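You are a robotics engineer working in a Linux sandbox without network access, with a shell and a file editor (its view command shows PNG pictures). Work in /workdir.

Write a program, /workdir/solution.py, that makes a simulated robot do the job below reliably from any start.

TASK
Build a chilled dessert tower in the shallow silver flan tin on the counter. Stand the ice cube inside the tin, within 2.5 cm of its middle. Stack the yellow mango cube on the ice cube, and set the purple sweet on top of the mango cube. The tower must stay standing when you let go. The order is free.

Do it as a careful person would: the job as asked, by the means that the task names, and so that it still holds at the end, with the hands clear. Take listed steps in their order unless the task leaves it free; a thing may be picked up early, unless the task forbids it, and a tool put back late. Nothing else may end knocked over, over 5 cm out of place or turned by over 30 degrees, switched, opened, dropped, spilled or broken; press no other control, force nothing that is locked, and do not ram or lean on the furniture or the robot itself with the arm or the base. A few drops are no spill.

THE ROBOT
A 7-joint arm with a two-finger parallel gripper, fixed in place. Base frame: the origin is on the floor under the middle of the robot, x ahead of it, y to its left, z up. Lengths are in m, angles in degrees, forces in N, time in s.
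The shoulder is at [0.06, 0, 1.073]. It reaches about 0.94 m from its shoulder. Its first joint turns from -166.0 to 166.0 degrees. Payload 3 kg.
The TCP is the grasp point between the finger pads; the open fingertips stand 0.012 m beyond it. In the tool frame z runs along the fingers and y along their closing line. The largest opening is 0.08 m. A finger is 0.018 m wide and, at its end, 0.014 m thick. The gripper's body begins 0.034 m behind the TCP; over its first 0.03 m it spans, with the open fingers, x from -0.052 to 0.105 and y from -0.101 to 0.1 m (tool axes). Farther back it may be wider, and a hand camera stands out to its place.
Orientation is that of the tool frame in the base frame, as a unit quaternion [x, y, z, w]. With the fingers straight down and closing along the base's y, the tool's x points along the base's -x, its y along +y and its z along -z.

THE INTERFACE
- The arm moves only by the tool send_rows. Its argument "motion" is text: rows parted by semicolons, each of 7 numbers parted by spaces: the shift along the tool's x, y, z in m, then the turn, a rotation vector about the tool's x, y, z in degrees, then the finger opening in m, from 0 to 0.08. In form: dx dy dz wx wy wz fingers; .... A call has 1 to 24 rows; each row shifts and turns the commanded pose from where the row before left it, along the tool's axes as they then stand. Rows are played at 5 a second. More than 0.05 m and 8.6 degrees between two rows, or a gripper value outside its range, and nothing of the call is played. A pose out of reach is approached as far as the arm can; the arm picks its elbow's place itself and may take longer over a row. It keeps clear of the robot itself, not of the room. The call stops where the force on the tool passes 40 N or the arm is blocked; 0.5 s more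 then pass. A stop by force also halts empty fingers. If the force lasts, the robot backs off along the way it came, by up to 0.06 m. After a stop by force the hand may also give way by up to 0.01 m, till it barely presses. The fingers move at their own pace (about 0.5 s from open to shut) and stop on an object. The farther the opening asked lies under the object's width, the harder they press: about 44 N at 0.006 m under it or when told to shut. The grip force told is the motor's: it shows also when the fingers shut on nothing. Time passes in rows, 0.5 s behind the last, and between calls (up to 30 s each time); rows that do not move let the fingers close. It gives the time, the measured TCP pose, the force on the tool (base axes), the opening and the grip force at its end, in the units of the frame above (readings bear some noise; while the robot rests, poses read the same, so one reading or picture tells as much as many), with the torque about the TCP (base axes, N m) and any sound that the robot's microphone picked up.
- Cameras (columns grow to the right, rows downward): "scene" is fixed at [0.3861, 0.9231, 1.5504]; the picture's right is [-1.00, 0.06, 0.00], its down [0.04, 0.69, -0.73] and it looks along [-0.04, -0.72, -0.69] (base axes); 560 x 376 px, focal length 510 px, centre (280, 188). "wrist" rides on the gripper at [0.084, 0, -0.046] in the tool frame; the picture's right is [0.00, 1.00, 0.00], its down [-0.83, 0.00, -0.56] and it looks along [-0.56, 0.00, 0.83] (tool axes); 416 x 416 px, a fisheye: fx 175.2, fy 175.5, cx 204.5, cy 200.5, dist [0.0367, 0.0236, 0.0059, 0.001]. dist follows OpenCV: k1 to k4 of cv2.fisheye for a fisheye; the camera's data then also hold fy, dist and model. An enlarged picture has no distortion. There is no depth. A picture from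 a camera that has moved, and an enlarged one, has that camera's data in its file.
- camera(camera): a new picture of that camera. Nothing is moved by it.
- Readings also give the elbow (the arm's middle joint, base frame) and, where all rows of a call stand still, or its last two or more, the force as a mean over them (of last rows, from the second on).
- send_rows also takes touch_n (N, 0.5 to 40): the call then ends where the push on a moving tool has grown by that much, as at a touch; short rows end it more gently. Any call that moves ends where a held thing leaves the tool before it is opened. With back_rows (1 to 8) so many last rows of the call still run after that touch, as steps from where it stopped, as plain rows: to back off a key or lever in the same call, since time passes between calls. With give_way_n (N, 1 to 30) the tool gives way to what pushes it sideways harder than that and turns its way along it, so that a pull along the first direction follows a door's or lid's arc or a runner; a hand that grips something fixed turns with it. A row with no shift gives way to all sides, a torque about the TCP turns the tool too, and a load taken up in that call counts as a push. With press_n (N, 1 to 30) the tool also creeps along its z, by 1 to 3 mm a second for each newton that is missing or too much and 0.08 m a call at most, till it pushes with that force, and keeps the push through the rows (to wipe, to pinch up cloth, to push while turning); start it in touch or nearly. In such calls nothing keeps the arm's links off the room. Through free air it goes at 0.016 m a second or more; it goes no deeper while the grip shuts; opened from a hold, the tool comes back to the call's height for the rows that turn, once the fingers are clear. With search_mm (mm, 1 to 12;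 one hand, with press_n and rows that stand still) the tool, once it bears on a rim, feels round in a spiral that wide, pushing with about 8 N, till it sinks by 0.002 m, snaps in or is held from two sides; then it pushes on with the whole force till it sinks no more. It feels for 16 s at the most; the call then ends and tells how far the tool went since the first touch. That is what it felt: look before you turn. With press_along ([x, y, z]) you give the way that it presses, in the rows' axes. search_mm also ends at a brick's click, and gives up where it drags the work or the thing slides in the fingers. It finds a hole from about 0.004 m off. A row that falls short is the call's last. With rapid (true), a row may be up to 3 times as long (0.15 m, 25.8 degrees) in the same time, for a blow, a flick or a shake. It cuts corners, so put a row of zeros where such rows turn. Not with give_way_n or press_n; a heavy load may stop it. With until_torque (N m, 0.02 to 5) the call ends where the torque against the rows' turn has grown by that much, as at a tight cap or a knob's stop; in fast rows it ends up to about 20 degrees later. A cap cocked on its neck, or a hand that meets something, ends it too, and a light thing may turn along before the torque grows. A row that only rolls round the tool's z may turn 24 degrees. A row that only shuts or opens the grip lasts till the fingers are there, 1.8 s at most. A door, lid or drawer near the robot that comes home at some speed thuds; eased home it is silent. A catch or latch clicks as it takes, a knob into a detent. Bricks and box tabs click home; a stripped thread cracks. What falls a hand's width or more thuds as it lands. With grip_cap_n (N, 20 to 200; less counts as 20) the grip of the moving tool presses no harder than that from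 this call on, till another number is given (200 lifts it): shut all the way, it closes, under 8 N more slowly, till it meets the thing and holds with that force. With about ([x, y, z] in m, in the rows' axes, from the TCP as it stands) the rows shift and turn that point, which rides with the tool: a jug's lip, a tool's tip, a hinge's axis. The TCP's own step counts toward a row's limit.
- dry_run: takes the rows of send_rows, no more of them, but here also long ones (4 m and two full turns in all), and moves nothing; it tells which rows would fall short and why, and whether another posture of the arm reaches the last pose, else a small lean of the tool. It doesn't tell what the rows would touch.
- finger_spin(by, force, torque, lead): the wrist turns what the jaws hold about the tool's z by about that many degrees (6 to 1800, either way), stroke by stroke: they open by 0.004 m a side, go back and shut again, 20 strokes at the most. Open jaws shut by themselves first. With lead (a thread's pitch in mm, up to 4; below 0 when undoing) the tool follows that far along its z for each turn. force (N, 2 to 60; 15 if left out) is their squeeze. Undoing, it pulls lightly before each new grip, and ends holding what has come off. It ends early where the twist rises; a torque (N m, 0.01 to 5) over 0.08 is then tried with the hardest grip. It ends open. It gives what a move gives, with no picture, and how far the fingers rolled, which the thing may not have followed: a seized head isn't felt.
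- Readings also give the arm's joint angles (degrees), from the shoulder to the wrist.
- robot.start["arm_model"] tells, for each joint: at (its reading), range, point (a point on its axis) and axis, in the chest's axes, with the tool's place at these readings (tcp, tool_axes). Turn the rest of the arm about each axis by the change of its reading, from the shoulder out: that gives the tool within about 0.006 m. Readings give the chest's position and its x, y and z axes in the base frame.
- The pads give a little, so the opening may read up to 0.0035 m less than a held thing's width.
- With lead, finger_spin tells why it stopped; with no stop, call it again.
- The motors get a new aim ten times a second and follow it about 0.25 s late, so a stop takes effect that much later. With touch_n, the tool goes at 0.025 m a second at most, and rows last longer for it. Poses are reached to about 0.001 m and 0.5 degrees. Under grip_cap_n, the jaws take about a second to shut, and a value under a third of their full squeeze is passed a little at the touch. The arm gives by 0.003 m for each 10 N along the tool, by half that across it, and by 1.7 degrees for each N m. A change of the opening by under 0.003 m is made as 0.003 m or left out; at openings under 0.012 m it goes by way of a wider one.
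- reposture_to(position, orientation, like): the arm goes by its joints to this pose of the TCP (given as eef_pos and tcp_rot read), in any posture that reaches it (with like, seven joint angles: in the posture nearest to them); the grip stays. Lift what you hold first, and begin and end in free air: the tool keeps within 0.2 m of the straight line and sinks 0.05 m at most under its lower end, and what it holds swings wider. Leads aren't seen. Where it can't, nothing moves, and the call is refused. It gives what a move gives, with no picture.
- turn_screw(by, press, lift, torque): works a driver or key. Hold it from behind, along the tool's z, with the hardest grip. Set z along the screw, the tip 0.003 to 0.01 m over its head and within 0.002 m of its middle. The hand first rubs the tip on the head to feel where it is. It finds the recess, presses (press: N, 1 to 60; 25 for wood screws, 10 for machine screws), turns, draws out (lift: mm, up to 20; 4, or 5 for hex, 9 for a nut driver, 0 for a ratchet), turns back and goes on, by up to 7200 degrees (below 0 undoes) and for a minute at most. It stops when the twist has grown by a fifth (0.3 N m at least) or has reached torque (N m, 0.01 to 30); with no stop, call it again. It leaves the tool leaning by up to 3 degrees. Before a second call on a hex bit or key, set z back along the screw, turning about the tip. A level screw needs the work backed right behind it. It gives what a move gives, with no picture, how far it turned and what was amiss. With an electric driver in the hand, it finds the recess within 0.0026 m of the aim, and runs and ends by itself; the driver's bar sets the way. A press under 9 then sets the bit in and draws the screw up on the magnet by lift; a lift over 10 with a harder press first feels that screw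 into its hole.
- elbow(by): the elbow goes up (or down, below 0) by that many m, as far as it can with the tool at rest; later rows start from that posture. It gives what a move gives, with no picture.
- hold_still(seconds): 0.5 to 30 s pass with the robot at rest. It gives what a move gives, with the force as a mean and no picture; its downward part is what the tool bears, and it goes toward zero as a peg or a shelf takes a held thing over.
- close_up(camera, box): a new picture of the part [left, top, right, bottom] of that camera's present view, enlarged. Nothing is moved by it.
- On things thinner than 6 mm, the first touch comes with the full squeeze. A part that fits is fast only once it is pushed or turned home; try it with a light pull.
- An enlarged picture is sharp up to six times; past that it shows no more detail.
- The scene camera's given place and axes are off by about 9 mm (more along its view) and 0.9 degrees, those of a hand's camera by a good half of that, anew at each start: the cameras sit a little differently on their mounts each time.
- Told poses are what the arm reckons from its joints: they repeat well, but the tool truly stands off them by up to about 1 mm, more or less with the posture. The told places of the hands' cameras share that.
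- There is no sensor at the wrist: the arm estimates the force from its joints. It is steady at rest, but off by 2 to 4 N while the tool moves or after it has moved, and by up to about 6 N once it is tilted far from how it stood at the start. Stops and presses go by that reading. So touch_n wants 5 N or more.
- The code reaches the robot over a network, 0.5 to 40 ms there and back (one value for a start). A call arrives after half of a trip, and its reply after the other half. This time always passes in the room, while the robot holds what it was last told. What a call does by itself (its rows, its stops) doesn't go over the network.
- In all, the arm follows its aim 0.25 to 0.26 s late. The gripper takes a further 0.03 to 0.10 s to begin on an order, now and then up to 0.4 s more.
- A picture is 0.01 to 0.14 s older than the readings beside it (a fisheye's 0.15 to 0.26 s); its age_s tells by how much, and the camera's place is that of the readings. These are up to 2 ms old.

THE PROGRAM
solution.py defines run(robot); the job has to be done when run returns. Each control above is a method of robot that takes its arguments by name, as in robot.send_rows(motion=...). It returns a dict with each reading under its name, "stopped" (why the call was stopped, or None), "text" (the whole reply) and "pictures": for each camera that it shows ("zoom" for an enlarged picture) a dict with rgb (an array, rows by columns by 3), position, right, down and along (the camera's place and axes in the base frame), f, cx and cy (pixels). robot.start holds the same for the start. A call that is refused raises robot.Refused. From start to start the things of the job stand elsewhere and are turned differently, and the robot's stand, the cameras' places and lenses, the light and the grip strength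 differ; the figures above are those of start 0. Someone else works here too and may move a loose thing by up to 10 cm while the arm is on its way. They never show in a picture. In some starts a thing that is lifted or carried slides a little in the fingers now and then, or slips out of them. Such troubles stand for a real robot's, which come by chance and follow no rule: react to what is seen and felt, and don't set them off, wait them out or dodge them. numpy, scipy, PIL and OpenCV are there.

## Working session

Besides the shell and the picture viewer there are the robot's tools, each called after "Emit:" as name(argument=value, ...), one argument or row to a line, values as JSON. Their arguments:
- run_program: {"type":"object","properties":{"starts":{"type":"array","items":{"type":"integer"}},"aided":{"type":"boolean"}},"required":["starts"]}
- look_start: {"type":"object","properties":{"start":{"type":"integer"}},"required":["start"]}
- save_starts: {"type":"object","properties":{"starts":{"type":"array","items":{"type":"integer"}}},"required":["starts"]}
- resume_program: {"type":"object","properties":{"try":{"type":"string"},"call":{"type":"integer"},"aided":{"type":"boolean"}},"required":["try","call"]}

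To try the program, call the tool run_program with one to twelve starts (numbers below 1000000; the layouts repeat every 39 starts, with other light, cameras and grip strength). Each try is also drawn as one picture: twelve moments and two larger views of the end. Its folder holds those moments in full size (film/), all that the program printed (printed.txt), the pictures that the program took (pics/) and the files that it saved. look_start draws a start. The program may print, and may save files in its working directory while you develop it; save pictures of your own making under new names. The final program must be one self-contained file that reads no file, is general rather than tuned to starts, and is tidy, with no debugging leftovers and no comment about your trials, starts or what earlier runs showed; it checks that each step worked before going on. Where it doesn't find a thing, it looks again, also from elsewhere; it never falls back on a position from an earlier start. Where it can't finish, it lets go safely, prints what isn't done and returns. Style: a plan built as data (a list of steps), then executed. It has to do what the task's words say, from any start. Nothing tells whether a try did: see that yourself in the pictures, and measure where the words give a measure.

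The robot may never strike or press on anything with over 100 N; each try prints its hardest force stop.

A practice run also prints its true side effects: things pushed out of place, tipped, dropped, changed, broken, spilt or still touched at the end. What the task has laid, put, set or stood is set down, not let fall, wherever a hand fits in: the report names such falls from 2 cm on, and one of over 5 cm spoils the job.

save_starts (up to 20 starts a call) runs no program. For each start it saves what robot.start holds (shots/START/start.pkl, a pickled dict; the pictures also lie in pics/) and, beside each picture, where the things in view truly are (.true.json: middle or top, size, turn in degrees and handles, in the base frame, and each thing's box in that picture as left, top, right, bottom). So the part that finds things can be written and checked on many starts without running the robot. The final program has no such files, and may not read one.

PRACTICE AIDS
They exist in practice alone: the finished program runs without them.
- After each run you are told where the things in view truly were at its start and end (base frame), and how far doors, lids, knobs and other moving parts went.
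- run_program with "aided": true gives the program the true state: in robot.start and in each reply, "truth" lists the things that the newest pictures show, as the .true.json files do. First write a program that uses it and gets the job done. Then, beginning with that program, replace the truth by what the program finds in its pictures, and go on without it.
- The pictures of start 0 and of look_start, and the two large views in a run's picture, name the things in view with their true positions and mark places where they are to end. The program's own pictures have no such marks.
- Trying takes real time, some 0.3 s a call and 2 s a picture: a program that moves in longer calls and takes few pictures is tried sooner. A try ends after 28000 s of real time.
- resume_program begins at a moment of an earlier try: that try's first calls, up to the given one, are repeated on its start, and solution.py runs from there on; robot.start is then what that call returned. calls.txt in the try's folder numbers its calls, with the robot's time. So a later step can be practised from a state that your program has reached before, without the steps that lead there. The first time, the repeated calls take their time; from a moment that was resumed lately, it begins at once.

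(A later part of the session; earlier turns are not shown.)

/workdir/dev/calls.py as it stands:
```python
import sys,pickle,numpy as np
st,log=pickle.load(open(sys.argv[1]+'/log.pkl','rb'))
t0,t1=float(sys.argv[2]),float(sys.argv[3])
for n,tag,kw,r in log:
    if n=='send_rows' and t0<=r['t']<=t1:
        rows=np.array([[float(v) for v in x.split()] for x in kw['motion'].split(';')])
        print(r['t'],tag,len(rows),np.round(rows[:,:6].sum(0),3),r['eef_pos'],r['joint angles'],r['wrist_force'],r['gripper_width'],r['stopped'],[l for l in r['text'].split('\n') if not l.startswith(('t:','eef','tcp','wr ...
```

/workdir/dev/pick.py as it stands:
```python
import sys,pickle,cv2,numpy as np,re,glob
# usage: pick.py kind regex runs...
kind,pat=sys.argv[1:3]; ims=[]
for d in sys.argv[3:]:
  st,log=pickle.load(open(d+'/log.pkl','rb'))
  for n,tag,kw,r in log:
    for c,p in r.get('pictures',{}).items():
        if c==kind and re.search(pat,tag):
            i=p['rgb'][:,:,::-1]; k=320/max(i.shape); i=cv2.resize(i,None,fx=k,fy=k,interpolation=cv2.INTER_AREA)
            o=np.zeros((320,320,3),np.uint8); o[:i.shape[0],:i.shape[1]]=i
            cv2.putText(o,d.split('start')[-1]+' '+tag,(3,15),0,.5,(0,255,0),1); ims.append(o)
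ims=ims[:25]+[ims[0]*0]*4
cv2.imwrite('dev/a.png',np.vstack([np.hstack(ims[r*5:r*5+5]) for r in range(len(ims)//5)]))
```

```bash
cd /workdir; sed -n '/approach mango/,$p' runs/020_start10/dbg.txt | head -60 | cut -c1-170; python dev/calls.py runs/020_start10 55 90 | cut -c1-260; python dev/pick.py wrist "bring ice|set_down|approach mango" runs/020_start10
```

```text
  60.6 #53 approach mango ice
  64.1 #56    measure mango [670.6 302.1 910. ] yaw 81 s0.73 ERR [0.6 0.1 0. ]
  64.1 #56   look ['mango'] [-0.4  1.5 -2.3] [ 0.21  0.11 -0.01] mango [670.8 302.1 910. ] yaw 81 s0.73 ERR [0.8 0.1 0. ]
  65.8 #59    measure mango [670.9 302.  910. ] yaw 81 s0.66 ERR [ 0.9 -0.   0. ]
  65.8 #59   look ['mango'] [-0.4  1.4 -2.2] [ 0.21  0.11 -0.02] mango [670.9 302.  910. ] yaw 81 s0.66 ERR [ 0.9 -0.   0. ]
  65.8 #59   grasp [671. 302. 916.] rel -35 lean 0 0.028 0.04
  65.8 #59 take 
  69.5 #61   feel True [ 0.3 -0.4  5.2] [-0.5, -1.0, -0.2]
  73.6 #65   feel True [-0.3 -0.2  5.1] [-0.2, -1.4, 1.0]
  77.7 #69   feel True [-0.9  0.6  5.4] [-1.1, -0.3, -0.4]
  82.7 #74   feel False [-0.4  0.3  0.3] [-0.2, -0.1, -0.6]
  83.8 #75   width 0.026 lead 4.6 off [-4.5  0.8  0.5]
  83.8 #75 bring ice
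  88.4 #78    measure ice [431.4 268.5 917. ] yaw 54 s0.87 ERR [1.4 0.5 0. ]
  88.4 #78   look ['ice'] [-0.4  1.4 -2.2] [ 0.21  0.11 -0.02] ice [431.4 268.5 917. ] yaw 54 s0.87 ERR [1.4 0.5 0. ]
  88.4 #78 set_down 
  91.5 #80   feel False [-0.1  0.6 -0.2] [-0.2, -1.1, -0.5]
  95.4 #81   feel True [0.6 1.2 8.6] [-0.5, -0.1, -0.1]
 100.9 #87    measure mango [432.3 269.7 940. ] yaw 55 s0.73 ERR [ 1.3 -0.3  0. ]
 100.9 #87   look ['mango'] [-0.4  1.4 -2.2] [ 0.21  0.11 -0.02] mango [432.3 269.7 940. ] yaw 55 s0.73 ERR [ 1.3 -0.3  0. ]
 100.9 #87 approach sweet mango
 104.0 #90    measure sweet [562.8 241.1 906.5] yaw 85 s0.59 ERR [ 1.8 -0.9  0.5]
 104.0 #90   look ['sweet'] [-0.3  1.5 -2.4] [ 0.21  0.09 -0.02] sweet [562.8 241.1 906.5] yaw 85 s0.59 ERR [ 1.8 -0.9  0.5]
 106.7 #94    measure sweet [562.8 241.4 906.5] yaw 85 s0.60 ERR [ 1.8 -0.6  0.5]
 106.7 #94   look ['sweet'] [-0.3  1.4 -2.4] [ 0.2   0.09 -0.02] sweet [562.8 241.4 906.5] yaw 85 s0.60 ERR [ 1.8 -0.6  0.5]
 106.7 #94   grasp [563. 241. 914.] rel -120 lean 0 0.02 0.032
 106.7 #94 take 
 110.4 #96   feel False [0.3 0.  0. ] [-0.4, -0.4, -1.0]
 111.5 #97   width 0.0192 lead -0.1 off [ 0.3 -0.1  0.1]
 111.5 #97 INJECT shift_tin sweet
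 111.5 #97 bring mango
 116.2 #101      rej mango [346.4 217.  933.7] yaw 134 s0.12 ERR [-65.6 -65.   17.7] True
 116.2 #101      rej mango [344.7 216.4 940. ] yaw 134 s0.09 ERR [-67.3 -65.6  24. ] False
 116.2 #101      rej mango [344.8 219.1 940. ] yaw 44 s0.08 ERR [-67.2 -62.9  24. ] False
 116.2 #101    measure FAILED mango [345.8 219.2 940. ] yaw 49 s0.73 ERR [-66.2 -62.8  24. ]
 116.2 #101   look [] [-0.3  1.4 -2.4] [ 0.2   0.09 -0.02]
 119.8 #105      rej tin [343.4 217.3 908.3] yaw 112 s0.10 ERR [-85.6 -53.7  -9.7] False
 119.8 #105      rej tin [341.9 215.  917.1] yaw 109 s0.10 ERR [-87.1 -56.   -0.9] False
 119.8 #105      rej tin [343.  218.6 919.9] yaw 50 s0.01 ERR [-86.  -52.4   1.9] False
 119.8 #105    measure FAILED tin [344.9 220.2 918. ] yaw 49 s0.43 ERR [-84.1 -50.8   0. ]
 119.8 #106    measure tin [429.3 269.9 918. ] yaw 53 s0.52 ERR [ 0.3 -1.1  0. ]
 119.8 #106   look ['tin'] [-0.3  1.4 -2.4] [ 0.2   0.09 -0.02] tin [429.3 269.9 918. ] yaw 53 s0.52 ERR [ 0.3 -1.1  0. ]
 119.8 #108      rej mango [422.6 267.  948.2] yaw 54 s0.17 ERR [ 10.6 -15.   32.2] False
 119.8 #108      rej mango [422.7 267.2 948. ] yaw 54 s0.17 ERR [ 10.7 -14.8  32. ] False
 119.8 #108      rej mango [423.2 267.5 947.3] yaw 54 s0.17 ERR [ 11.2 -14.5  31.3] False
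 119.8 #108    measure FAILED mango [430.3 268.9 940. ] yaw 54 s0.73 ERR [ 18.3 -13.1  24. ]
 119.8 #109      rej mango [415.1 290.1 911. ] yaw 144 s0.40 ERR [ 3.1  8.1 -5. ] False
 119.8 #109      rej mango [414.9 289.9 911.3] yaw 144 s0.40 ERR [ 2.9  7.9 -4.7] False
 119.8 #109      rej mango [427.3 294.4 907.9] yaw 52 s0.25 ERR [15.3 12.4 -8.1] False
 119.8 #109    measure FAILED mango [425.1 294.9 910. ] yaw 49 s0.39 ERR [13.1 12.9 -6. ]
 119.8 #110      rej mango [416.9 291.6 907.9] yaw 147 s0.41 ERR [ 4.9  9.6 -8.1] False
 119.8 #110      rej mango [416.6 291.4 908.4] yaw 146 s0.41 ERR [ 4.6  9.4 -7.6] False
 119.8 #110      rej mango [422.1 298.7 904.8] yaw -29 s0.37 ERR [ 10.1  16.7 -11.2] False
 119.8 #110    measure FAILED mango [418.4 295.2 910. ] yaw -28 s0.38 ERR [ 6.4 13.2 -6. ]
 119.8 #110   look [] [-0.3  1.4 -2.4] [ 0.2   0.09 -0.02]
 119.8 #110 withdraw 
 134.8 #114   feel True [ 0.3 -0.1  6.7] [0.1, 0.4, 0.1]
 143.7 #120 get_ready 
 147.7 #121 survey 
 147.7 #122   hints {}
55.1 set_down  22 [-0.     0.     0.022 -0.     0.     0.   ] [0.4325, 0.2715, 0.925] [30.0, -0.9, 6.2, 144.1, -0.2, 37.0, -108.0] [0.4, -1.0, -0.1] 0.0294 stopped in row 17: the force on the tool changed by as much as was asked; the commanded pose now lies on
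56.3 set_down  2 [0. 0. 0. 0. 0. 0.] [0.4325, 0.2716, 0.9252] [29.9, -1.0, 6.1, 144.2, 0.6, 36.8, -108.7] [-0.6, -0.9, -0.4] 0.0374 None ['mean force: [-0.26, -1.15, -0.29]']
58.6 set_down  9 [-0.    -0.    -0.07   0.218 -0.323 -0.109] [0.4317, 0.2708, 0.9953] [29.9, -9.2, 6.0, 141.2, 2.1, 47.8, -109.9] [-0.2, -1.4, -1.9] 0.0374 None []
59.5 set_down  2 [ 0.    -0.001  0.    -0.296  0.323 -0.108] [0.4333, 0.2717, 0.9954] [29.8, -8.9, 6.1, 140.8, 1.5, 48.0, -109.7] [0.0, -0.6, -1.2] 0.0374 None []
60.6 set_down  2 [0. 0. 0. 0. 0. 0.] [0.4335, 0.2716, 0.9955] [29.8, -8.9, 6.1, 140.8, 1.5, 48.0, -109.7] [0.0, -0.4, -1.3] 0.0799 None ['mean force: [0.16, -0.34, -1.32]']
64.1 approach mango ice 13 [ 2.0400e-01 -1.2200e-01  9.0000e-03  2.0000e-02  2.1800e-01 -2.6223e+01] [0.6718, 0.3013, 0.9861] [22.6, 27.8, 4.2, 92.5, -1.9, 59.8, -143.3] [-0.9, 0.0, -1.7] 0.0799 None []
65.8 approach mango ice 3 [-0.001 -0.001  0.044 -0.333  0.142 -0.242] [0.6702, 0.3016, 0.9419] [22.7, 30.6, 4.3, 94.7, -3.1, 54.8, -142.9] [-0.1, -0.6, -0.8] 0.04 None []
67.0 take  2 [ 0.001 -0.     0.     0.324 -0.256  0.329] [0.6711, 0.3027, 0.9422] [22.6, 30.9, 4.4, 94.1, -2.6, 55.4, -142.7] [-0.7, -0.3, -0.1] 0.04 None []
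69.5 take  9 [ 0.     0.001  0.026  0.142  0.333 -0.243] [0.6712, 0.3016, 0.9212] [24.1, 32.2, 2.5, 95.4, -1.6, 52.3, -143.7] [-0.5, -1.0, -0.2] 0.04 stopped in row 9: the force on the tool changed by as much as was asked; the commanded pose now lies on the ro
70.4 take  2 [ 0.    -0.    -0.003 -0.237  0.    -0.   ] [0.6713, 0.3016, 0.9237] [24.0, 32.0, 2.6, 95.4, -1.6, 52.4, -143.7] [0.4, -0.7, -1.1] 0.04 None []
71.5 take  2 [0. 0. 0. 0. 0. 0.] [0.6713, 0.3016, 0.9238] [24.0, 32.0, 2.6, 95.4, -1.6, 52.4, -143.7] [0.4, -0.7, -1.0] 0.033 None ['mean force: [0.53, -0.74, -1.13]']
72.4 take  2 [-0.    -0.    -0.    -0.238 -0.096  0.1  ] [0.6703, 0.302, 0.9236] [24.3, 32.1, 2.5, 95.1, -1.9, 53.0, -143.4] [-0.1, 0.1, -1.4] 0.033 None []
73.6 take  3 [ 0.001 -0.     0.008  0.228 -0.018  0.1  ] [0.6706, 0.3018, 0.9211] [24.2, 32.3, 2.5, 95.1, -1.9, 52.8, -143.4] [-0.2, -1.4, 1.0] 0.033 stopped in row 3: the force on the tool changed by as much as was asked; the commanded pose now lies on the ro
74.5 take  2 [ 0.     0.    -0.003  0.343  0.     0.   ] [0.6707, 0.3018, 0.9242] [24.0, 31.9, 2.7, 95.4, -1.7, 52.5, -143.6] [0.4, -0.8, -0.7] 0.033 None []
75.6 take  3 [ 0.005 -0.     0.    -0.238 -0.096  0.1  ] [0.6757, 0.3014, 0.9234] [23.8, 32.7, 2.7, 94.2, -1.7, 52.9, -143.8] [0.0, -0.7, -1.4] 0.033 None []
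76.6 take  2 [ 0.     0.    -0.001 -0.238 -0.096  0.1  ] [0.6767, 0.301, 0.9247] [24.0, 32.9, 2.5, 93.6, -1.9, 53.8, -143.2] [0.7, -0.3, -0.6] 0.033 None []
77.7 take  3 [-0.001 -0.     0.009  0.229 -0.019 -0.48 ] [0.675, 0.3018, 0.9214] [23.8, 32.8, 2.8, 94.3, -1.8, 52.7, -143.6] [-1.1, -0.3, -0.4] 0.033 stopped in row 3: the force on the tool changed by as much as was asked; the commanded pose now lies on the ro
78.6 take  2 [ 0.    -0.    -0.003 -0.123  0.    -0.   ] [0.676, 0.3013, 0.9247] [23.8, 32.8, 2.7, 93.7, -2.1, 53.6, -143.5] [0.6, -0.4, -1.1] 0.033 None []
79.5 take  2 [-0.001 -0.     0.     0.229  0.087 -0.114] [0.6746, 0.3016, 0.9235] [23.7, 32.5, 2.9, 94.5, -1.8, 52.8, -143.6] [-0.3, -0.9, -1.0] 0.033 None []
80.7 take  3 [-0.009  0.    -0.    -0.247 -0.21   0.1  ] [0.6666, 0.3025, 0.924] [23.8, 31.6, 3.1, 95.8, -1.8, 53.0, -143.4] [0.4, 0.3, -0.6] 0.033 None []
81.6 take  2 [-0.001 -0.     0.     0.037  0.457  0.1  ] [0.6657, 0.303, 0.9228] [24.1, 31.5, 2.9, 96.3, -2.2, 52.4, -142.9] [-0.3, -0.6, -1.1] 0.033 None []
82.7 take  3 [ 0.     0.     0.007  0.219 -0.132  0.1  ] [0.6656, 0.3031, 0.9163] [23.9, 31.8, 3.1, 96.8, -2.0, 51.1, -143.1] [-0.2, -0.1, -0.6] 0.033 None []
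83.8 take  2 [0. 0. 0. 0. 0. 0.] [0.6664, 0.3028, 0.9165] [23.8, 31.9, 3.1, 96.7, -2.0, 51.1, -143.2] [-0.7, 0.1, 0.1] 0.026 None ['mean force: [-0.46, 0.0, -0.01]']
88.4 bring ice 20 [-0.252  0.104 -0.05  -0.097  0.21  26.426] [0.3908, 0.2976, 0.9657] [31.7, -8.7, 10.5, 145.7, 2.1, 42.5, -104.0] [0.2, -0.1, -1.1] 0.026 None []
```

View /workdir/dev/a.png

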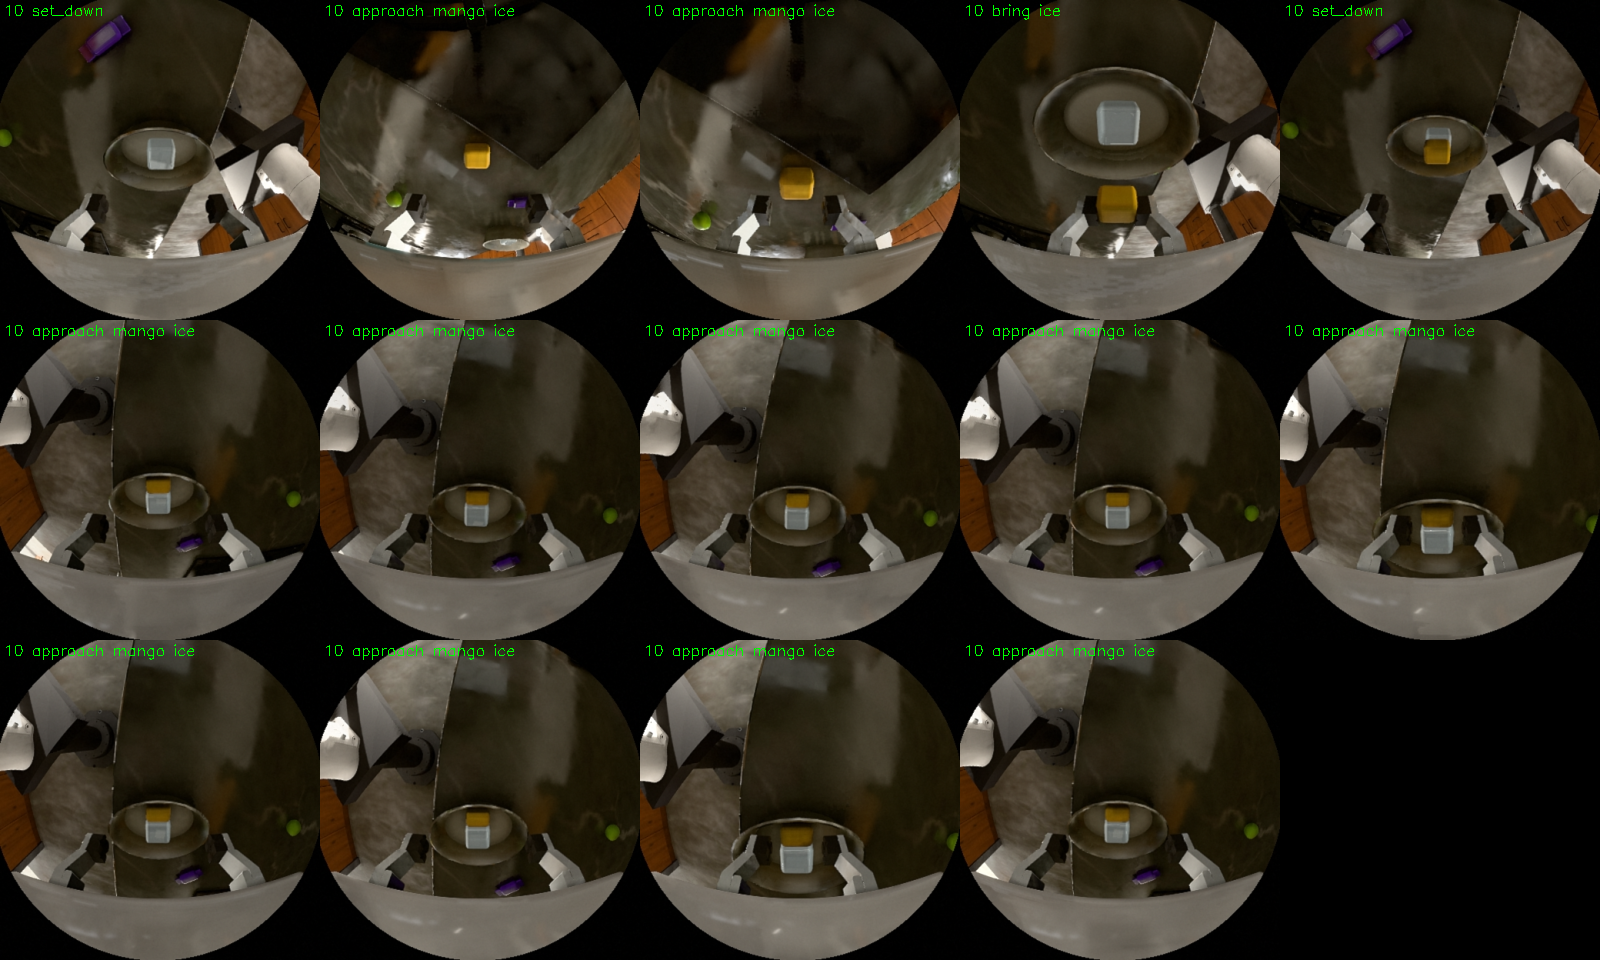

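```bash
cd /workdir && ls dev runs | head -80 && wc -l dev/p*.py && cat dev/p1_motion.py
```

```text
dev:
a.png
aid_main.py
aim.py
b.png
build.sh
calls.py
esc.py
esc2.py
inj.sh
layouts.pkl
lib.py
mast.py
mounts0.pkl
mounts1.pkl
ov.py
ov0.png
ov1.png
ov2.png
ov3.png
ow.png
p1_motion.py
p1_motion_old.py
p2_vision.py
p2_vision_old.py
p3_eyes.py
p4_job.py
p8_inject.py
p9_debug.py
pick.py
sc0.pkl
sc1.pkl
sheet.py
sol_dbg.py
st.py
t1.py
t2.py
t3.py
t4.py
t5.py
t5s.py
t6.py
t7.py
t8.py
t9.py
t_plan.py
truth.py

runs:
003_start0
004_start0
005_start0
005_start13
005_start37
006_start1
006_start10
006_start12
006_start2
006_start20
006_start28
006_start3
006_start31
006_start4
006_start5
006_start6
006_start8
007_start46
007_start48
007_start49
007_start50
007_start53
007_start54
007_start55
007_start56
007_start57
007_start58
007_start60
007_start70
008_start0
008_start13
  415 dev/p1_motion.py
  329 dev/p1_motion_old.py
  216 dev/p2_vision.py
  172 dev/p2_vision_old.py
  197 dev/p3_eyes.py
  266 dev/p4_job.py
   39 dev/p8_inject.py
   44 dev/p9_debug.py
   13 dev/pick.py
 1691 total
"""Build a tower of ice cube, mango cube and sweet in the flan tin."""
from contextlib import suppress
from dataclasses import dataclass, replace
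from functools import cache
from itertools import permutations, product

import cv2
import numpy as np
from scipy.optimize import least_squares
from scipy.spatial.transform import Rotation

# The room and the things (m, degrees).
COUNTER, HOB = 0.900, 0.908
TIN_RIM = np.array([0.0604, 0.0416])
TIN_MOUTH = np.array([0.0576, 0.0386])
TIN_FLOOR = np.array([0.0474, 0.0326])
TIN_HEIGHT, TIN_BASE = 0.036, 0.004
SIZES = {
    "tin": (0.122, 0.080, 0.036),
    "ice": (0.030, 0.030, 0.026),
    "mango": (0.028, 0.024, 0.020),
    "sweet": (0.034, 0.020, 0.013),
    "lime": (0.030, 0.030, 0.026),
}
SWEET_LENGTH = 0.052

# The arm and the hand.
SHOULDER = np.array([0.06, 0.0, 1.073])
UPPER_ARM, FOREARM, FOREARM_BEND = 0.3266, 0.3928, np.radians(12.1)
WRIST_OFFSET, WRIST_TO_TCP = 0.088, 0.207
MAX_STRETCH = 0.7165
ROLL_RANGE = (-203.0, 110.0)
FINGERTIP, FINGER_HALF_WIDTH, FULL_OPENING = 0.012, 0.009, 0.08
TRAVEL_HEIGHT = 1.0
MAX_ROWS = 24
UP = np.array([0.0, 0.0, 1.0])
# Joint angles: a plain posture facing the counter, and a way to it from behind the robot's mast.
READY = (50, -20, 0, 120, 0, 80, 80)
ROUND_THE_MAST = ((70, -45, 70, 95, 30, 100, 90), (110, -65, 20, 70, 0, 110, 45), (40, -60, 0, 70, 0, 110, 45))


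class Trouble(Exception):
    """A step did not work out as planned."""


class OutOfReach(Trouble):
    """The arm could not get to a pose."""


class Hopeless(Trouble):
    """Trying again would not help."""


def unit(v):
    return v / np.maximum(np.linalg.norm(v, axis=-1, keepdims=True), 1e-9)


def direction(angle):
    return np.array([np.cos(np.radians(angle)), np.sin(np.radians(angle)), 0.0])


def bearing(point):
    return np.degrees(np.arctan2(point[1] - SHOULDER[1], point[0] - SHOULDER[0]))


def wrap(angle, period=360.0):
    return (angle + period / 2) % period - period / 2


def apart(first, second):
    """The level distance between two points."""
    return float(np.linalg.norm((first - second)[:2]))


def turned(yaw):
    return np.column_stack([direction(yaw), direction(yaw + 90), UP])


# ------------------------------------------------------------------ the arm

@dataclass(frozen=True)
class Pose:
    """A tool pose with a level closing line.

    The camera's side of the hand faces `heading`; `lean` raises that side and
    swings the fingers toward it, which lengthens the arm's reach.
    """
    point: np.ndarray
    heading: float
    lean: float = 0.0

    @property
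    def axes(self):
        ahead = direction(self.heading)
        c, s = np.cos(np.radians(self.lean)), np.sin(np.radians(self.lean))
        return np.column_stack([c * ahead + s * UP, direction(self.heading - 90), s * ahead - c * UP])

    def shifted(self, by):
        return replace(self, point=self.point + by)

    def at_height(self, z):
        return self.shifted((z - self.point[2]) * UP)

    def wrist(self):
        """The shoulder-to-wrist distance and the last joint's angle, elbow up."""
        x, y, z = self.axes.T
        flange = self.point - WRIST_TO_TCP * z - SHOULDER
        forearm = unit(flange)
        for _ in range(3):
            offset = unit(forearm - (forearm @ z) * z)
            wrist = flange - WRIST_OFFSET * offset
            span = np.linalg.norm(wrist)
            cosine = (span ** 2 + FOREARM ** 2 - UPPER_ARM ** 2) / (2 * span * FOREARM)
            slope = np.arcsin(wrist[2] / span) - np.arccos(min(cosine, 1.0)) - FOREARM_BEND
            forearm = unit(wrist * [1, 1, 0]) * np.cos(slope) + UP * np.sin(slope)
        roll = np.degrees(np.arctan2(offset @ y, -offset @ x))
        return span, wrap(roll + 45) - 45

    def drawn_in(self):
        """This pose, pulled toward the shoulder as far as the reach demands."""
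        pose = self
        for _ in range(3):
            pose = pose.shifted(-max(pose.wrist()[0] - MAX_STRETCH, 0) * direction(bearing(pose.point)))
        return pose

    def unwound(self):
        """This pose with the heading that the last joint gets to within its range."""
        middle = bearing(self.point) - 135
        return replace(self, heading=middle + wrap(self.heading - middle))


def path(start, goals, step):
    """Poses along straight lines from the start through the goals, a row apart."""
    poses = [start]
    for goal in goals:
        start, goal = poses[-1], goal.unwound()
        turn = np.hypot(goal.heading - start.heading, goal.lean - start.lean)
        count = int(np.ceil(max(np.linalg.norm(goal.point - start.point) / step, turn / 7.0, 0.1)))
        poses += [Pose(start.point + s * (goal.point - start.point),
                       start.heading + s * (goal.heading - start.heading),
                       start.lean + s * (goal.lean - start.lean)).drawn_in()
                  for s in np.arange(1, count + 1) / count]
    return poses[1:]


class Arm:
    """Moves the tool along straight lines and keeps the newest readings."""

    def __init__(self, robot):
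        self.robot = robot
        self.reading = robot.start
        self.aim = self.point, self.axes
        self.opening = FULL_OPENING

    @property
    def point(self):
        return np.array(self.reading["eef_pos"])

    @property
    def axes(self):
        return Rotation.from_quat(self.reading["tcp_rot"]).as_matrix()

    @property
    def pose(self):
        x, y, _ = self.axes.T
        return Pose(self.point, np.degrees(np.arctan2(y[1], y[0])) + 90, np.degrees(np.arcsin(x[2]))).unwound()

    @property
    def width(self):
        return self.reading["gripper_width"]

    def follow(self, poses, **options):
        """Play one row for each pose; return why the arm was stopped early, or None."""
        for first in range(0, len(poses), MAX_ROWS):
            (point, axes), rows = self.aim, []
            for pose in poses[first:first + MAX_ROWS]:
                turn = Rotation.from_matrix(axes.T @ pose.axes).as_rotvec(degrees=True)
                rows.append([*(axes.T @ (pose.point - point)), *turn, self.opening])
                point, axes = pose.point, pose.axes
            motion = ";".join(" ".join(f"{value:.5f}" for value in row) for row in rows)
            self.reading = self.robot.send_rows(motion=motion, **options)
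            self.aim = self.point, self.axes
            if self.reading["stopped"]:
                return self.reading["stopped"]
            if "out of reach" in self.reading["text"]:
                raise OutOfReach("a pose is out of reach")
            self.aim = point, axes
        return None

    def go(self, poses):
        """Pass the poses in free air and come to rest exactly at the last one."""
        for _ in range(2):
            stopped = self.follow(poses + poses[-1:])
            if stopped:
                raise Trouble(f"a move was stopped ({stopped})")
            self.aim = self.point, self.axes
            error = np.linalg.norm(self.point - poses[-1].point)
            if error < 0.0008:
                return
            poses = path(self.pose, poses[-1:], 0.01)
        if error > 0.004:
            raise OutOfReach("the arm fell short of a pose")

    def move(self, *goals, step=0.025):
        self.go(path(self.pose, goals, step))

    def travel(self, goal):
        """Go to the goal with an empty hand, well above everything on the counter."""
        here = self.pose
        self.move(here.at_height(max(TRAVEL_HEIGHT, here.point[2])),
                  goal.at_height(max(TRAVEL_HEIGHT, goal.point[2])), goal)

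    def feel(self, goal, step):
        """Go down slowly toward the goal; tell whether something was touched, and leave it unpressed."""
        if self.follow(path(self.pose, [goal], step), touch_n=6):
            return True
        touched = self.point[2] > goal.point[2] + 0.002
        if touched:
            self.follow([self.pose])
        return touched

    def grip(self, opening):
        self.opening = opening
        self.reading = self.robot.send_rows(motion=";".join([f"0 0 0 0 0 0 {opening:.4f}"] * 2))

    def take_posture(self, joints):
        model = self.robot.start["arm_model"]
        point, turn = np.array(model["tcp"]), Rotation.from_matrix(np.column_stack(model["tool_axes"]))
        for pivot, axis, angle in list(zip(model["point"], model["axis"], np.subtract(joints, model["at"])))[::-1]:
            joint = Rotation.from_rotvec(np.multiply(axis, angle), degrees=True)
            point, turn = pivot + joint.apply(point - pivot), joint * turn
        self.reading = self.robot.reposture_to(position=(point + SHOULDER[2] * UP).tolist(),
                                               orientation=turn.as_quat().tolist(), like=list(joints))
        self.aim = self.point, self.axes
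        if self.reading["stopped"]:
            raise Trouble(f"a change of posture was stopped ({self.reading['stopped']})")


# ------------------------------------------------------------------ the things

@dataclass(frozen=True)
class Thing:
    """A thing that rests on one of its faces; `size` is along its own level axes and up."""
    name: str
    centre: np.ndarray
    yaw: float
    size: tuple
    score: float = 0.0

    @property
    def foot(self):
        return self.centre[2] - self.size[2] / 2

    @property
    def top(self):
        return self.centre[2] + self.size[2] / 2

    @property
    def seat(self):
        """The height at which something put on or in this thing rests."""
        return self.foot + TIN_BASE if self.name == "tin" else self.top

    def on(self, level):
        return replace(self, centre=self.centre + (level - self.foot) * UP)

    def spans(self, point):
        """Whether the point lies over this thing's top, or over the tin's mouth."""
        local = ((point - self.centre) @ turned(self.yaw))[:2]
        if self.name == "tin":
            return np.linalg.norm(local / TIN_MOUTH) < 1
        return bool((np.abs(local) < np.array(self.size[:2]) / 2).all())

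    def bears(self, other):
        return abs(other.foot - self.seat) < 0.005 and self.spans(other.centre)

    def distance(self, points):
        """How far each point lies from this thing (below 0: inside it)."""
        local = (points - self.centre) @ turned(self.yaw)
        above = points[:, 2] - self.top
        if self.name == "tin":
            rise = np.clip((points[:, 2:] - self.seat) / (TIN_HEIGHT - TIN_BASE), 0, 1)
            inner = ellipse_distance(local[:, :2], TIN_FLOOR + rise * (TIN_MOUTH - TIN_FLOOR))
            aside = np.maximum(-inner, ellipse_distance(local[:, :2], TIN_RIM))
        else:
            half = np.array([SWEET_LENGTH if self.name == "sweet" else self.size[0], self.size[1]]) / 2
            beyond = np.abs(local[:, :2]) - half
            aside = np.linalg.norm(np.maximum(beyond, 0), axis=1) + np.minimum(beyond.max(axis=1), 0)
        return np.where((aside > 0) & (above > 0), np.hypot(aside, above), np.maximum(aside, above))


def ellipse_distance(points, half):
    radius = np.maximum(np.linalg.norm(points / half, axis=-1), 1e-6)
    return (radius - 1) * radius / np.maximum(np.linalg.norm(points / half ** 2, axis=-1), 1e-6)


# ------------------------------------------------------------------ choosing a grasp

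@cache
def hand_points(opening):
    """Points on the fingers and on the underside of the hand, in the tool frame."""
    fingers = [(x, side * (opening / 2 + part * thickness), z)
               for z, thickness in ((0.012, 0.014), (0.004, 0.015), (-0.004, 0.017), (-0.012, 0.021),
                                    (-0.020, 0.025), (-0.028, 0.027))
               for x in (-0.01, 0.0, 0.01) for side in (-1, 1) for part in (0.0, 0.5, 1.0)]
    body = product(np.linspace(-0.052, 0.105, 24), np.linspace(-0.1, 0.1, 15), [-0.034])
    return np.array(fingers + list(body))


def clearance(pose, opening, obstacles):
    points = pose.point + hand_points(opening) @ pose.axes.T
    gaps = [thing.distance(points).min() for thing in obstacles]
    return min(gaps + [points[108:, 2].min() - COUNTER - 0.004])


def crowding(gap):
    """The cost of passing this close to something."""
    return (max(0.008 - gap, 0) / 0.002) ** 2


@dataclass(frozen=True)
class Grasp:
    """A hold on a thing as it rests: the tool's pose, the thing's width and the opening on the way down."""
    thing: Thing
    pose: Pose
    width: float
    opening: float

    @property
    def rise(self):
        """The TCP's height over the thing's foot."""
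        return self.pose.point[2] - self.thing.foot

    @property
    def lead(self):
        """How far the thing's centre lies from the TCP toward the camera's side."""
        return (self.thing.centre - self.pose.point) @ direction(self.pose.heading)

    def following(self, thing):
        """The same hold on the thing at a slightly different place."""
        point = self.pose.point + thing.centre - self.thing.centre
        heading = self.pose.heading + wrap(thing.yaw - self.pose.heading, 90)
        return replace(self, thing=thing, pose=replace(self.pose, point=point, heading=heading))

    def held_at(self, pose):
        """The thing as it is held with the tool at this pose."""
        centre = pose.point + self.lead * direction(pose.heading)
        yaw = self.thing.yaw + pose.heading - self.pose.heading
        return replace(self.thing, centre=centre, yaw=yaw).on(pose.point[2] - self.rise)


LEANS = (0, 8, 14, 19, 23, 27, 30, 33, 36, 39)
TIP_HEIGHTS = {"ice": (0.009, 0.014), "mango": (0.004, 0.008), "sweet": (0.002,)}
RELEASE_GAP = 0.007


def tcp_height(tip, lean):
    """The TCP's height when the fingers' lowest corner is at `tip`."""
    return tip + FINGERTIP * np.cos(np.radians(lean)) + FINGER_HALF_WIDTH * np.sin(np.radians(lean))


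def strain(pose):
    """The cost of working this near the limits of the arm; infinite beyond them."""
    span, roll = pose.wrist()
    spare_roll = min(roll - ROLL_RANGE[0], ROLL_RANGE[1] - roll)
    spare_span = MAX_STRETCH - max(span, pose.at_height(TRAVEL_HEIGHT - 0.02).wrist()[0] - 0.002)
    if spare_roll < 0 or spare_span < 0:
        return np.inf
    return max(0.005 - spare_span, 0) / 0.001 + max(10 - spare_roll, 0) / 10


def cheapest(options):
    return min(options, key=lambda option: option[0], default=(np.inf, None))


def grasps(thing, obstacles, lean, tip, heading_now):
    """Ways to take the thing by two opposite faces, each with its cost."""
    point = np.array([*thing.centre[:2], tcp_height(thing.foot + tip, lean)])
    for quarter in range(0, 4, 2 if thing.name == "sweet" else 1):
        pose = Pose(point, thing.yaw + 90 * quarter, lean).unwound()
        effort, width = strain(pose) + abs(pose.heading - heading_now) / 200, thing.size[1 - quarter % 2]
        if np.isfinite(effort):
            for gap, cost in ((0.012, 0.0), (0.007, 1.5)):
                cost += effort + crowding(clearance(pose, width + gap, obstacles))
                yield cost, Grasp(thing, pose, width, width + gap)


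def places(grasp, support, others, heading_now):
    """Tool poses that set the held thing on the support, each with its cost."""
    obstacles = [other for other in others if other.name == "tin" or other.name != support.name]
    shifts = (0.0, 0.004, 0.008) if support.name == "tin" else (0.0,)
    for turn, shift in product(range(0, 360, 10), shifts):
        heading = support.yaw + turn
        point = support.centre - shift * direction(bearing(support.centre)) - grasp.lead * direction(heading)
        pose = Pose(point, heading, grasp.pose.lean).at_height(support.seat + grasp.rise).unwound()
        cost = strain(pose) + shift / 0.003 + abs(wrap(turn, 90)) / 20 + abs(pose.heading - heading_now) / 200
        if np.isfinite(cost):
            yield cost + crowding(clearance(pose, grasp.width + RELEASE_GAP, obstacles)), pose


def choose_grasp(thing, support, others, heading_now):
    """The least cramped and least leaning hold with which the thing can be taken and set on the support."""
    obstacles = [other for other in others if other.name == "tin" or not other.bears(thing)]
    least, best = np.inf, None
    for lean, (rank, tip) in product(LEANS, enumerate(TIP_HEIGHTS[thing.name])):
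        base = lean / 8 + 2 * rank
        if base >= least:
            continue
        cost, grasp = cheapest(grasps(thing, obstacles, lean, tip, heading_now))
        if base + cost < least:
            cost += base + cheapest(places(grasp, support, others, grasp.pose.heading))[0]
            if cost < least:
                least, best = cost, grasp
    if best is None:
        raise Trouble(f"the {thing.name} or the {support.name} is out of reach")
    return best
```

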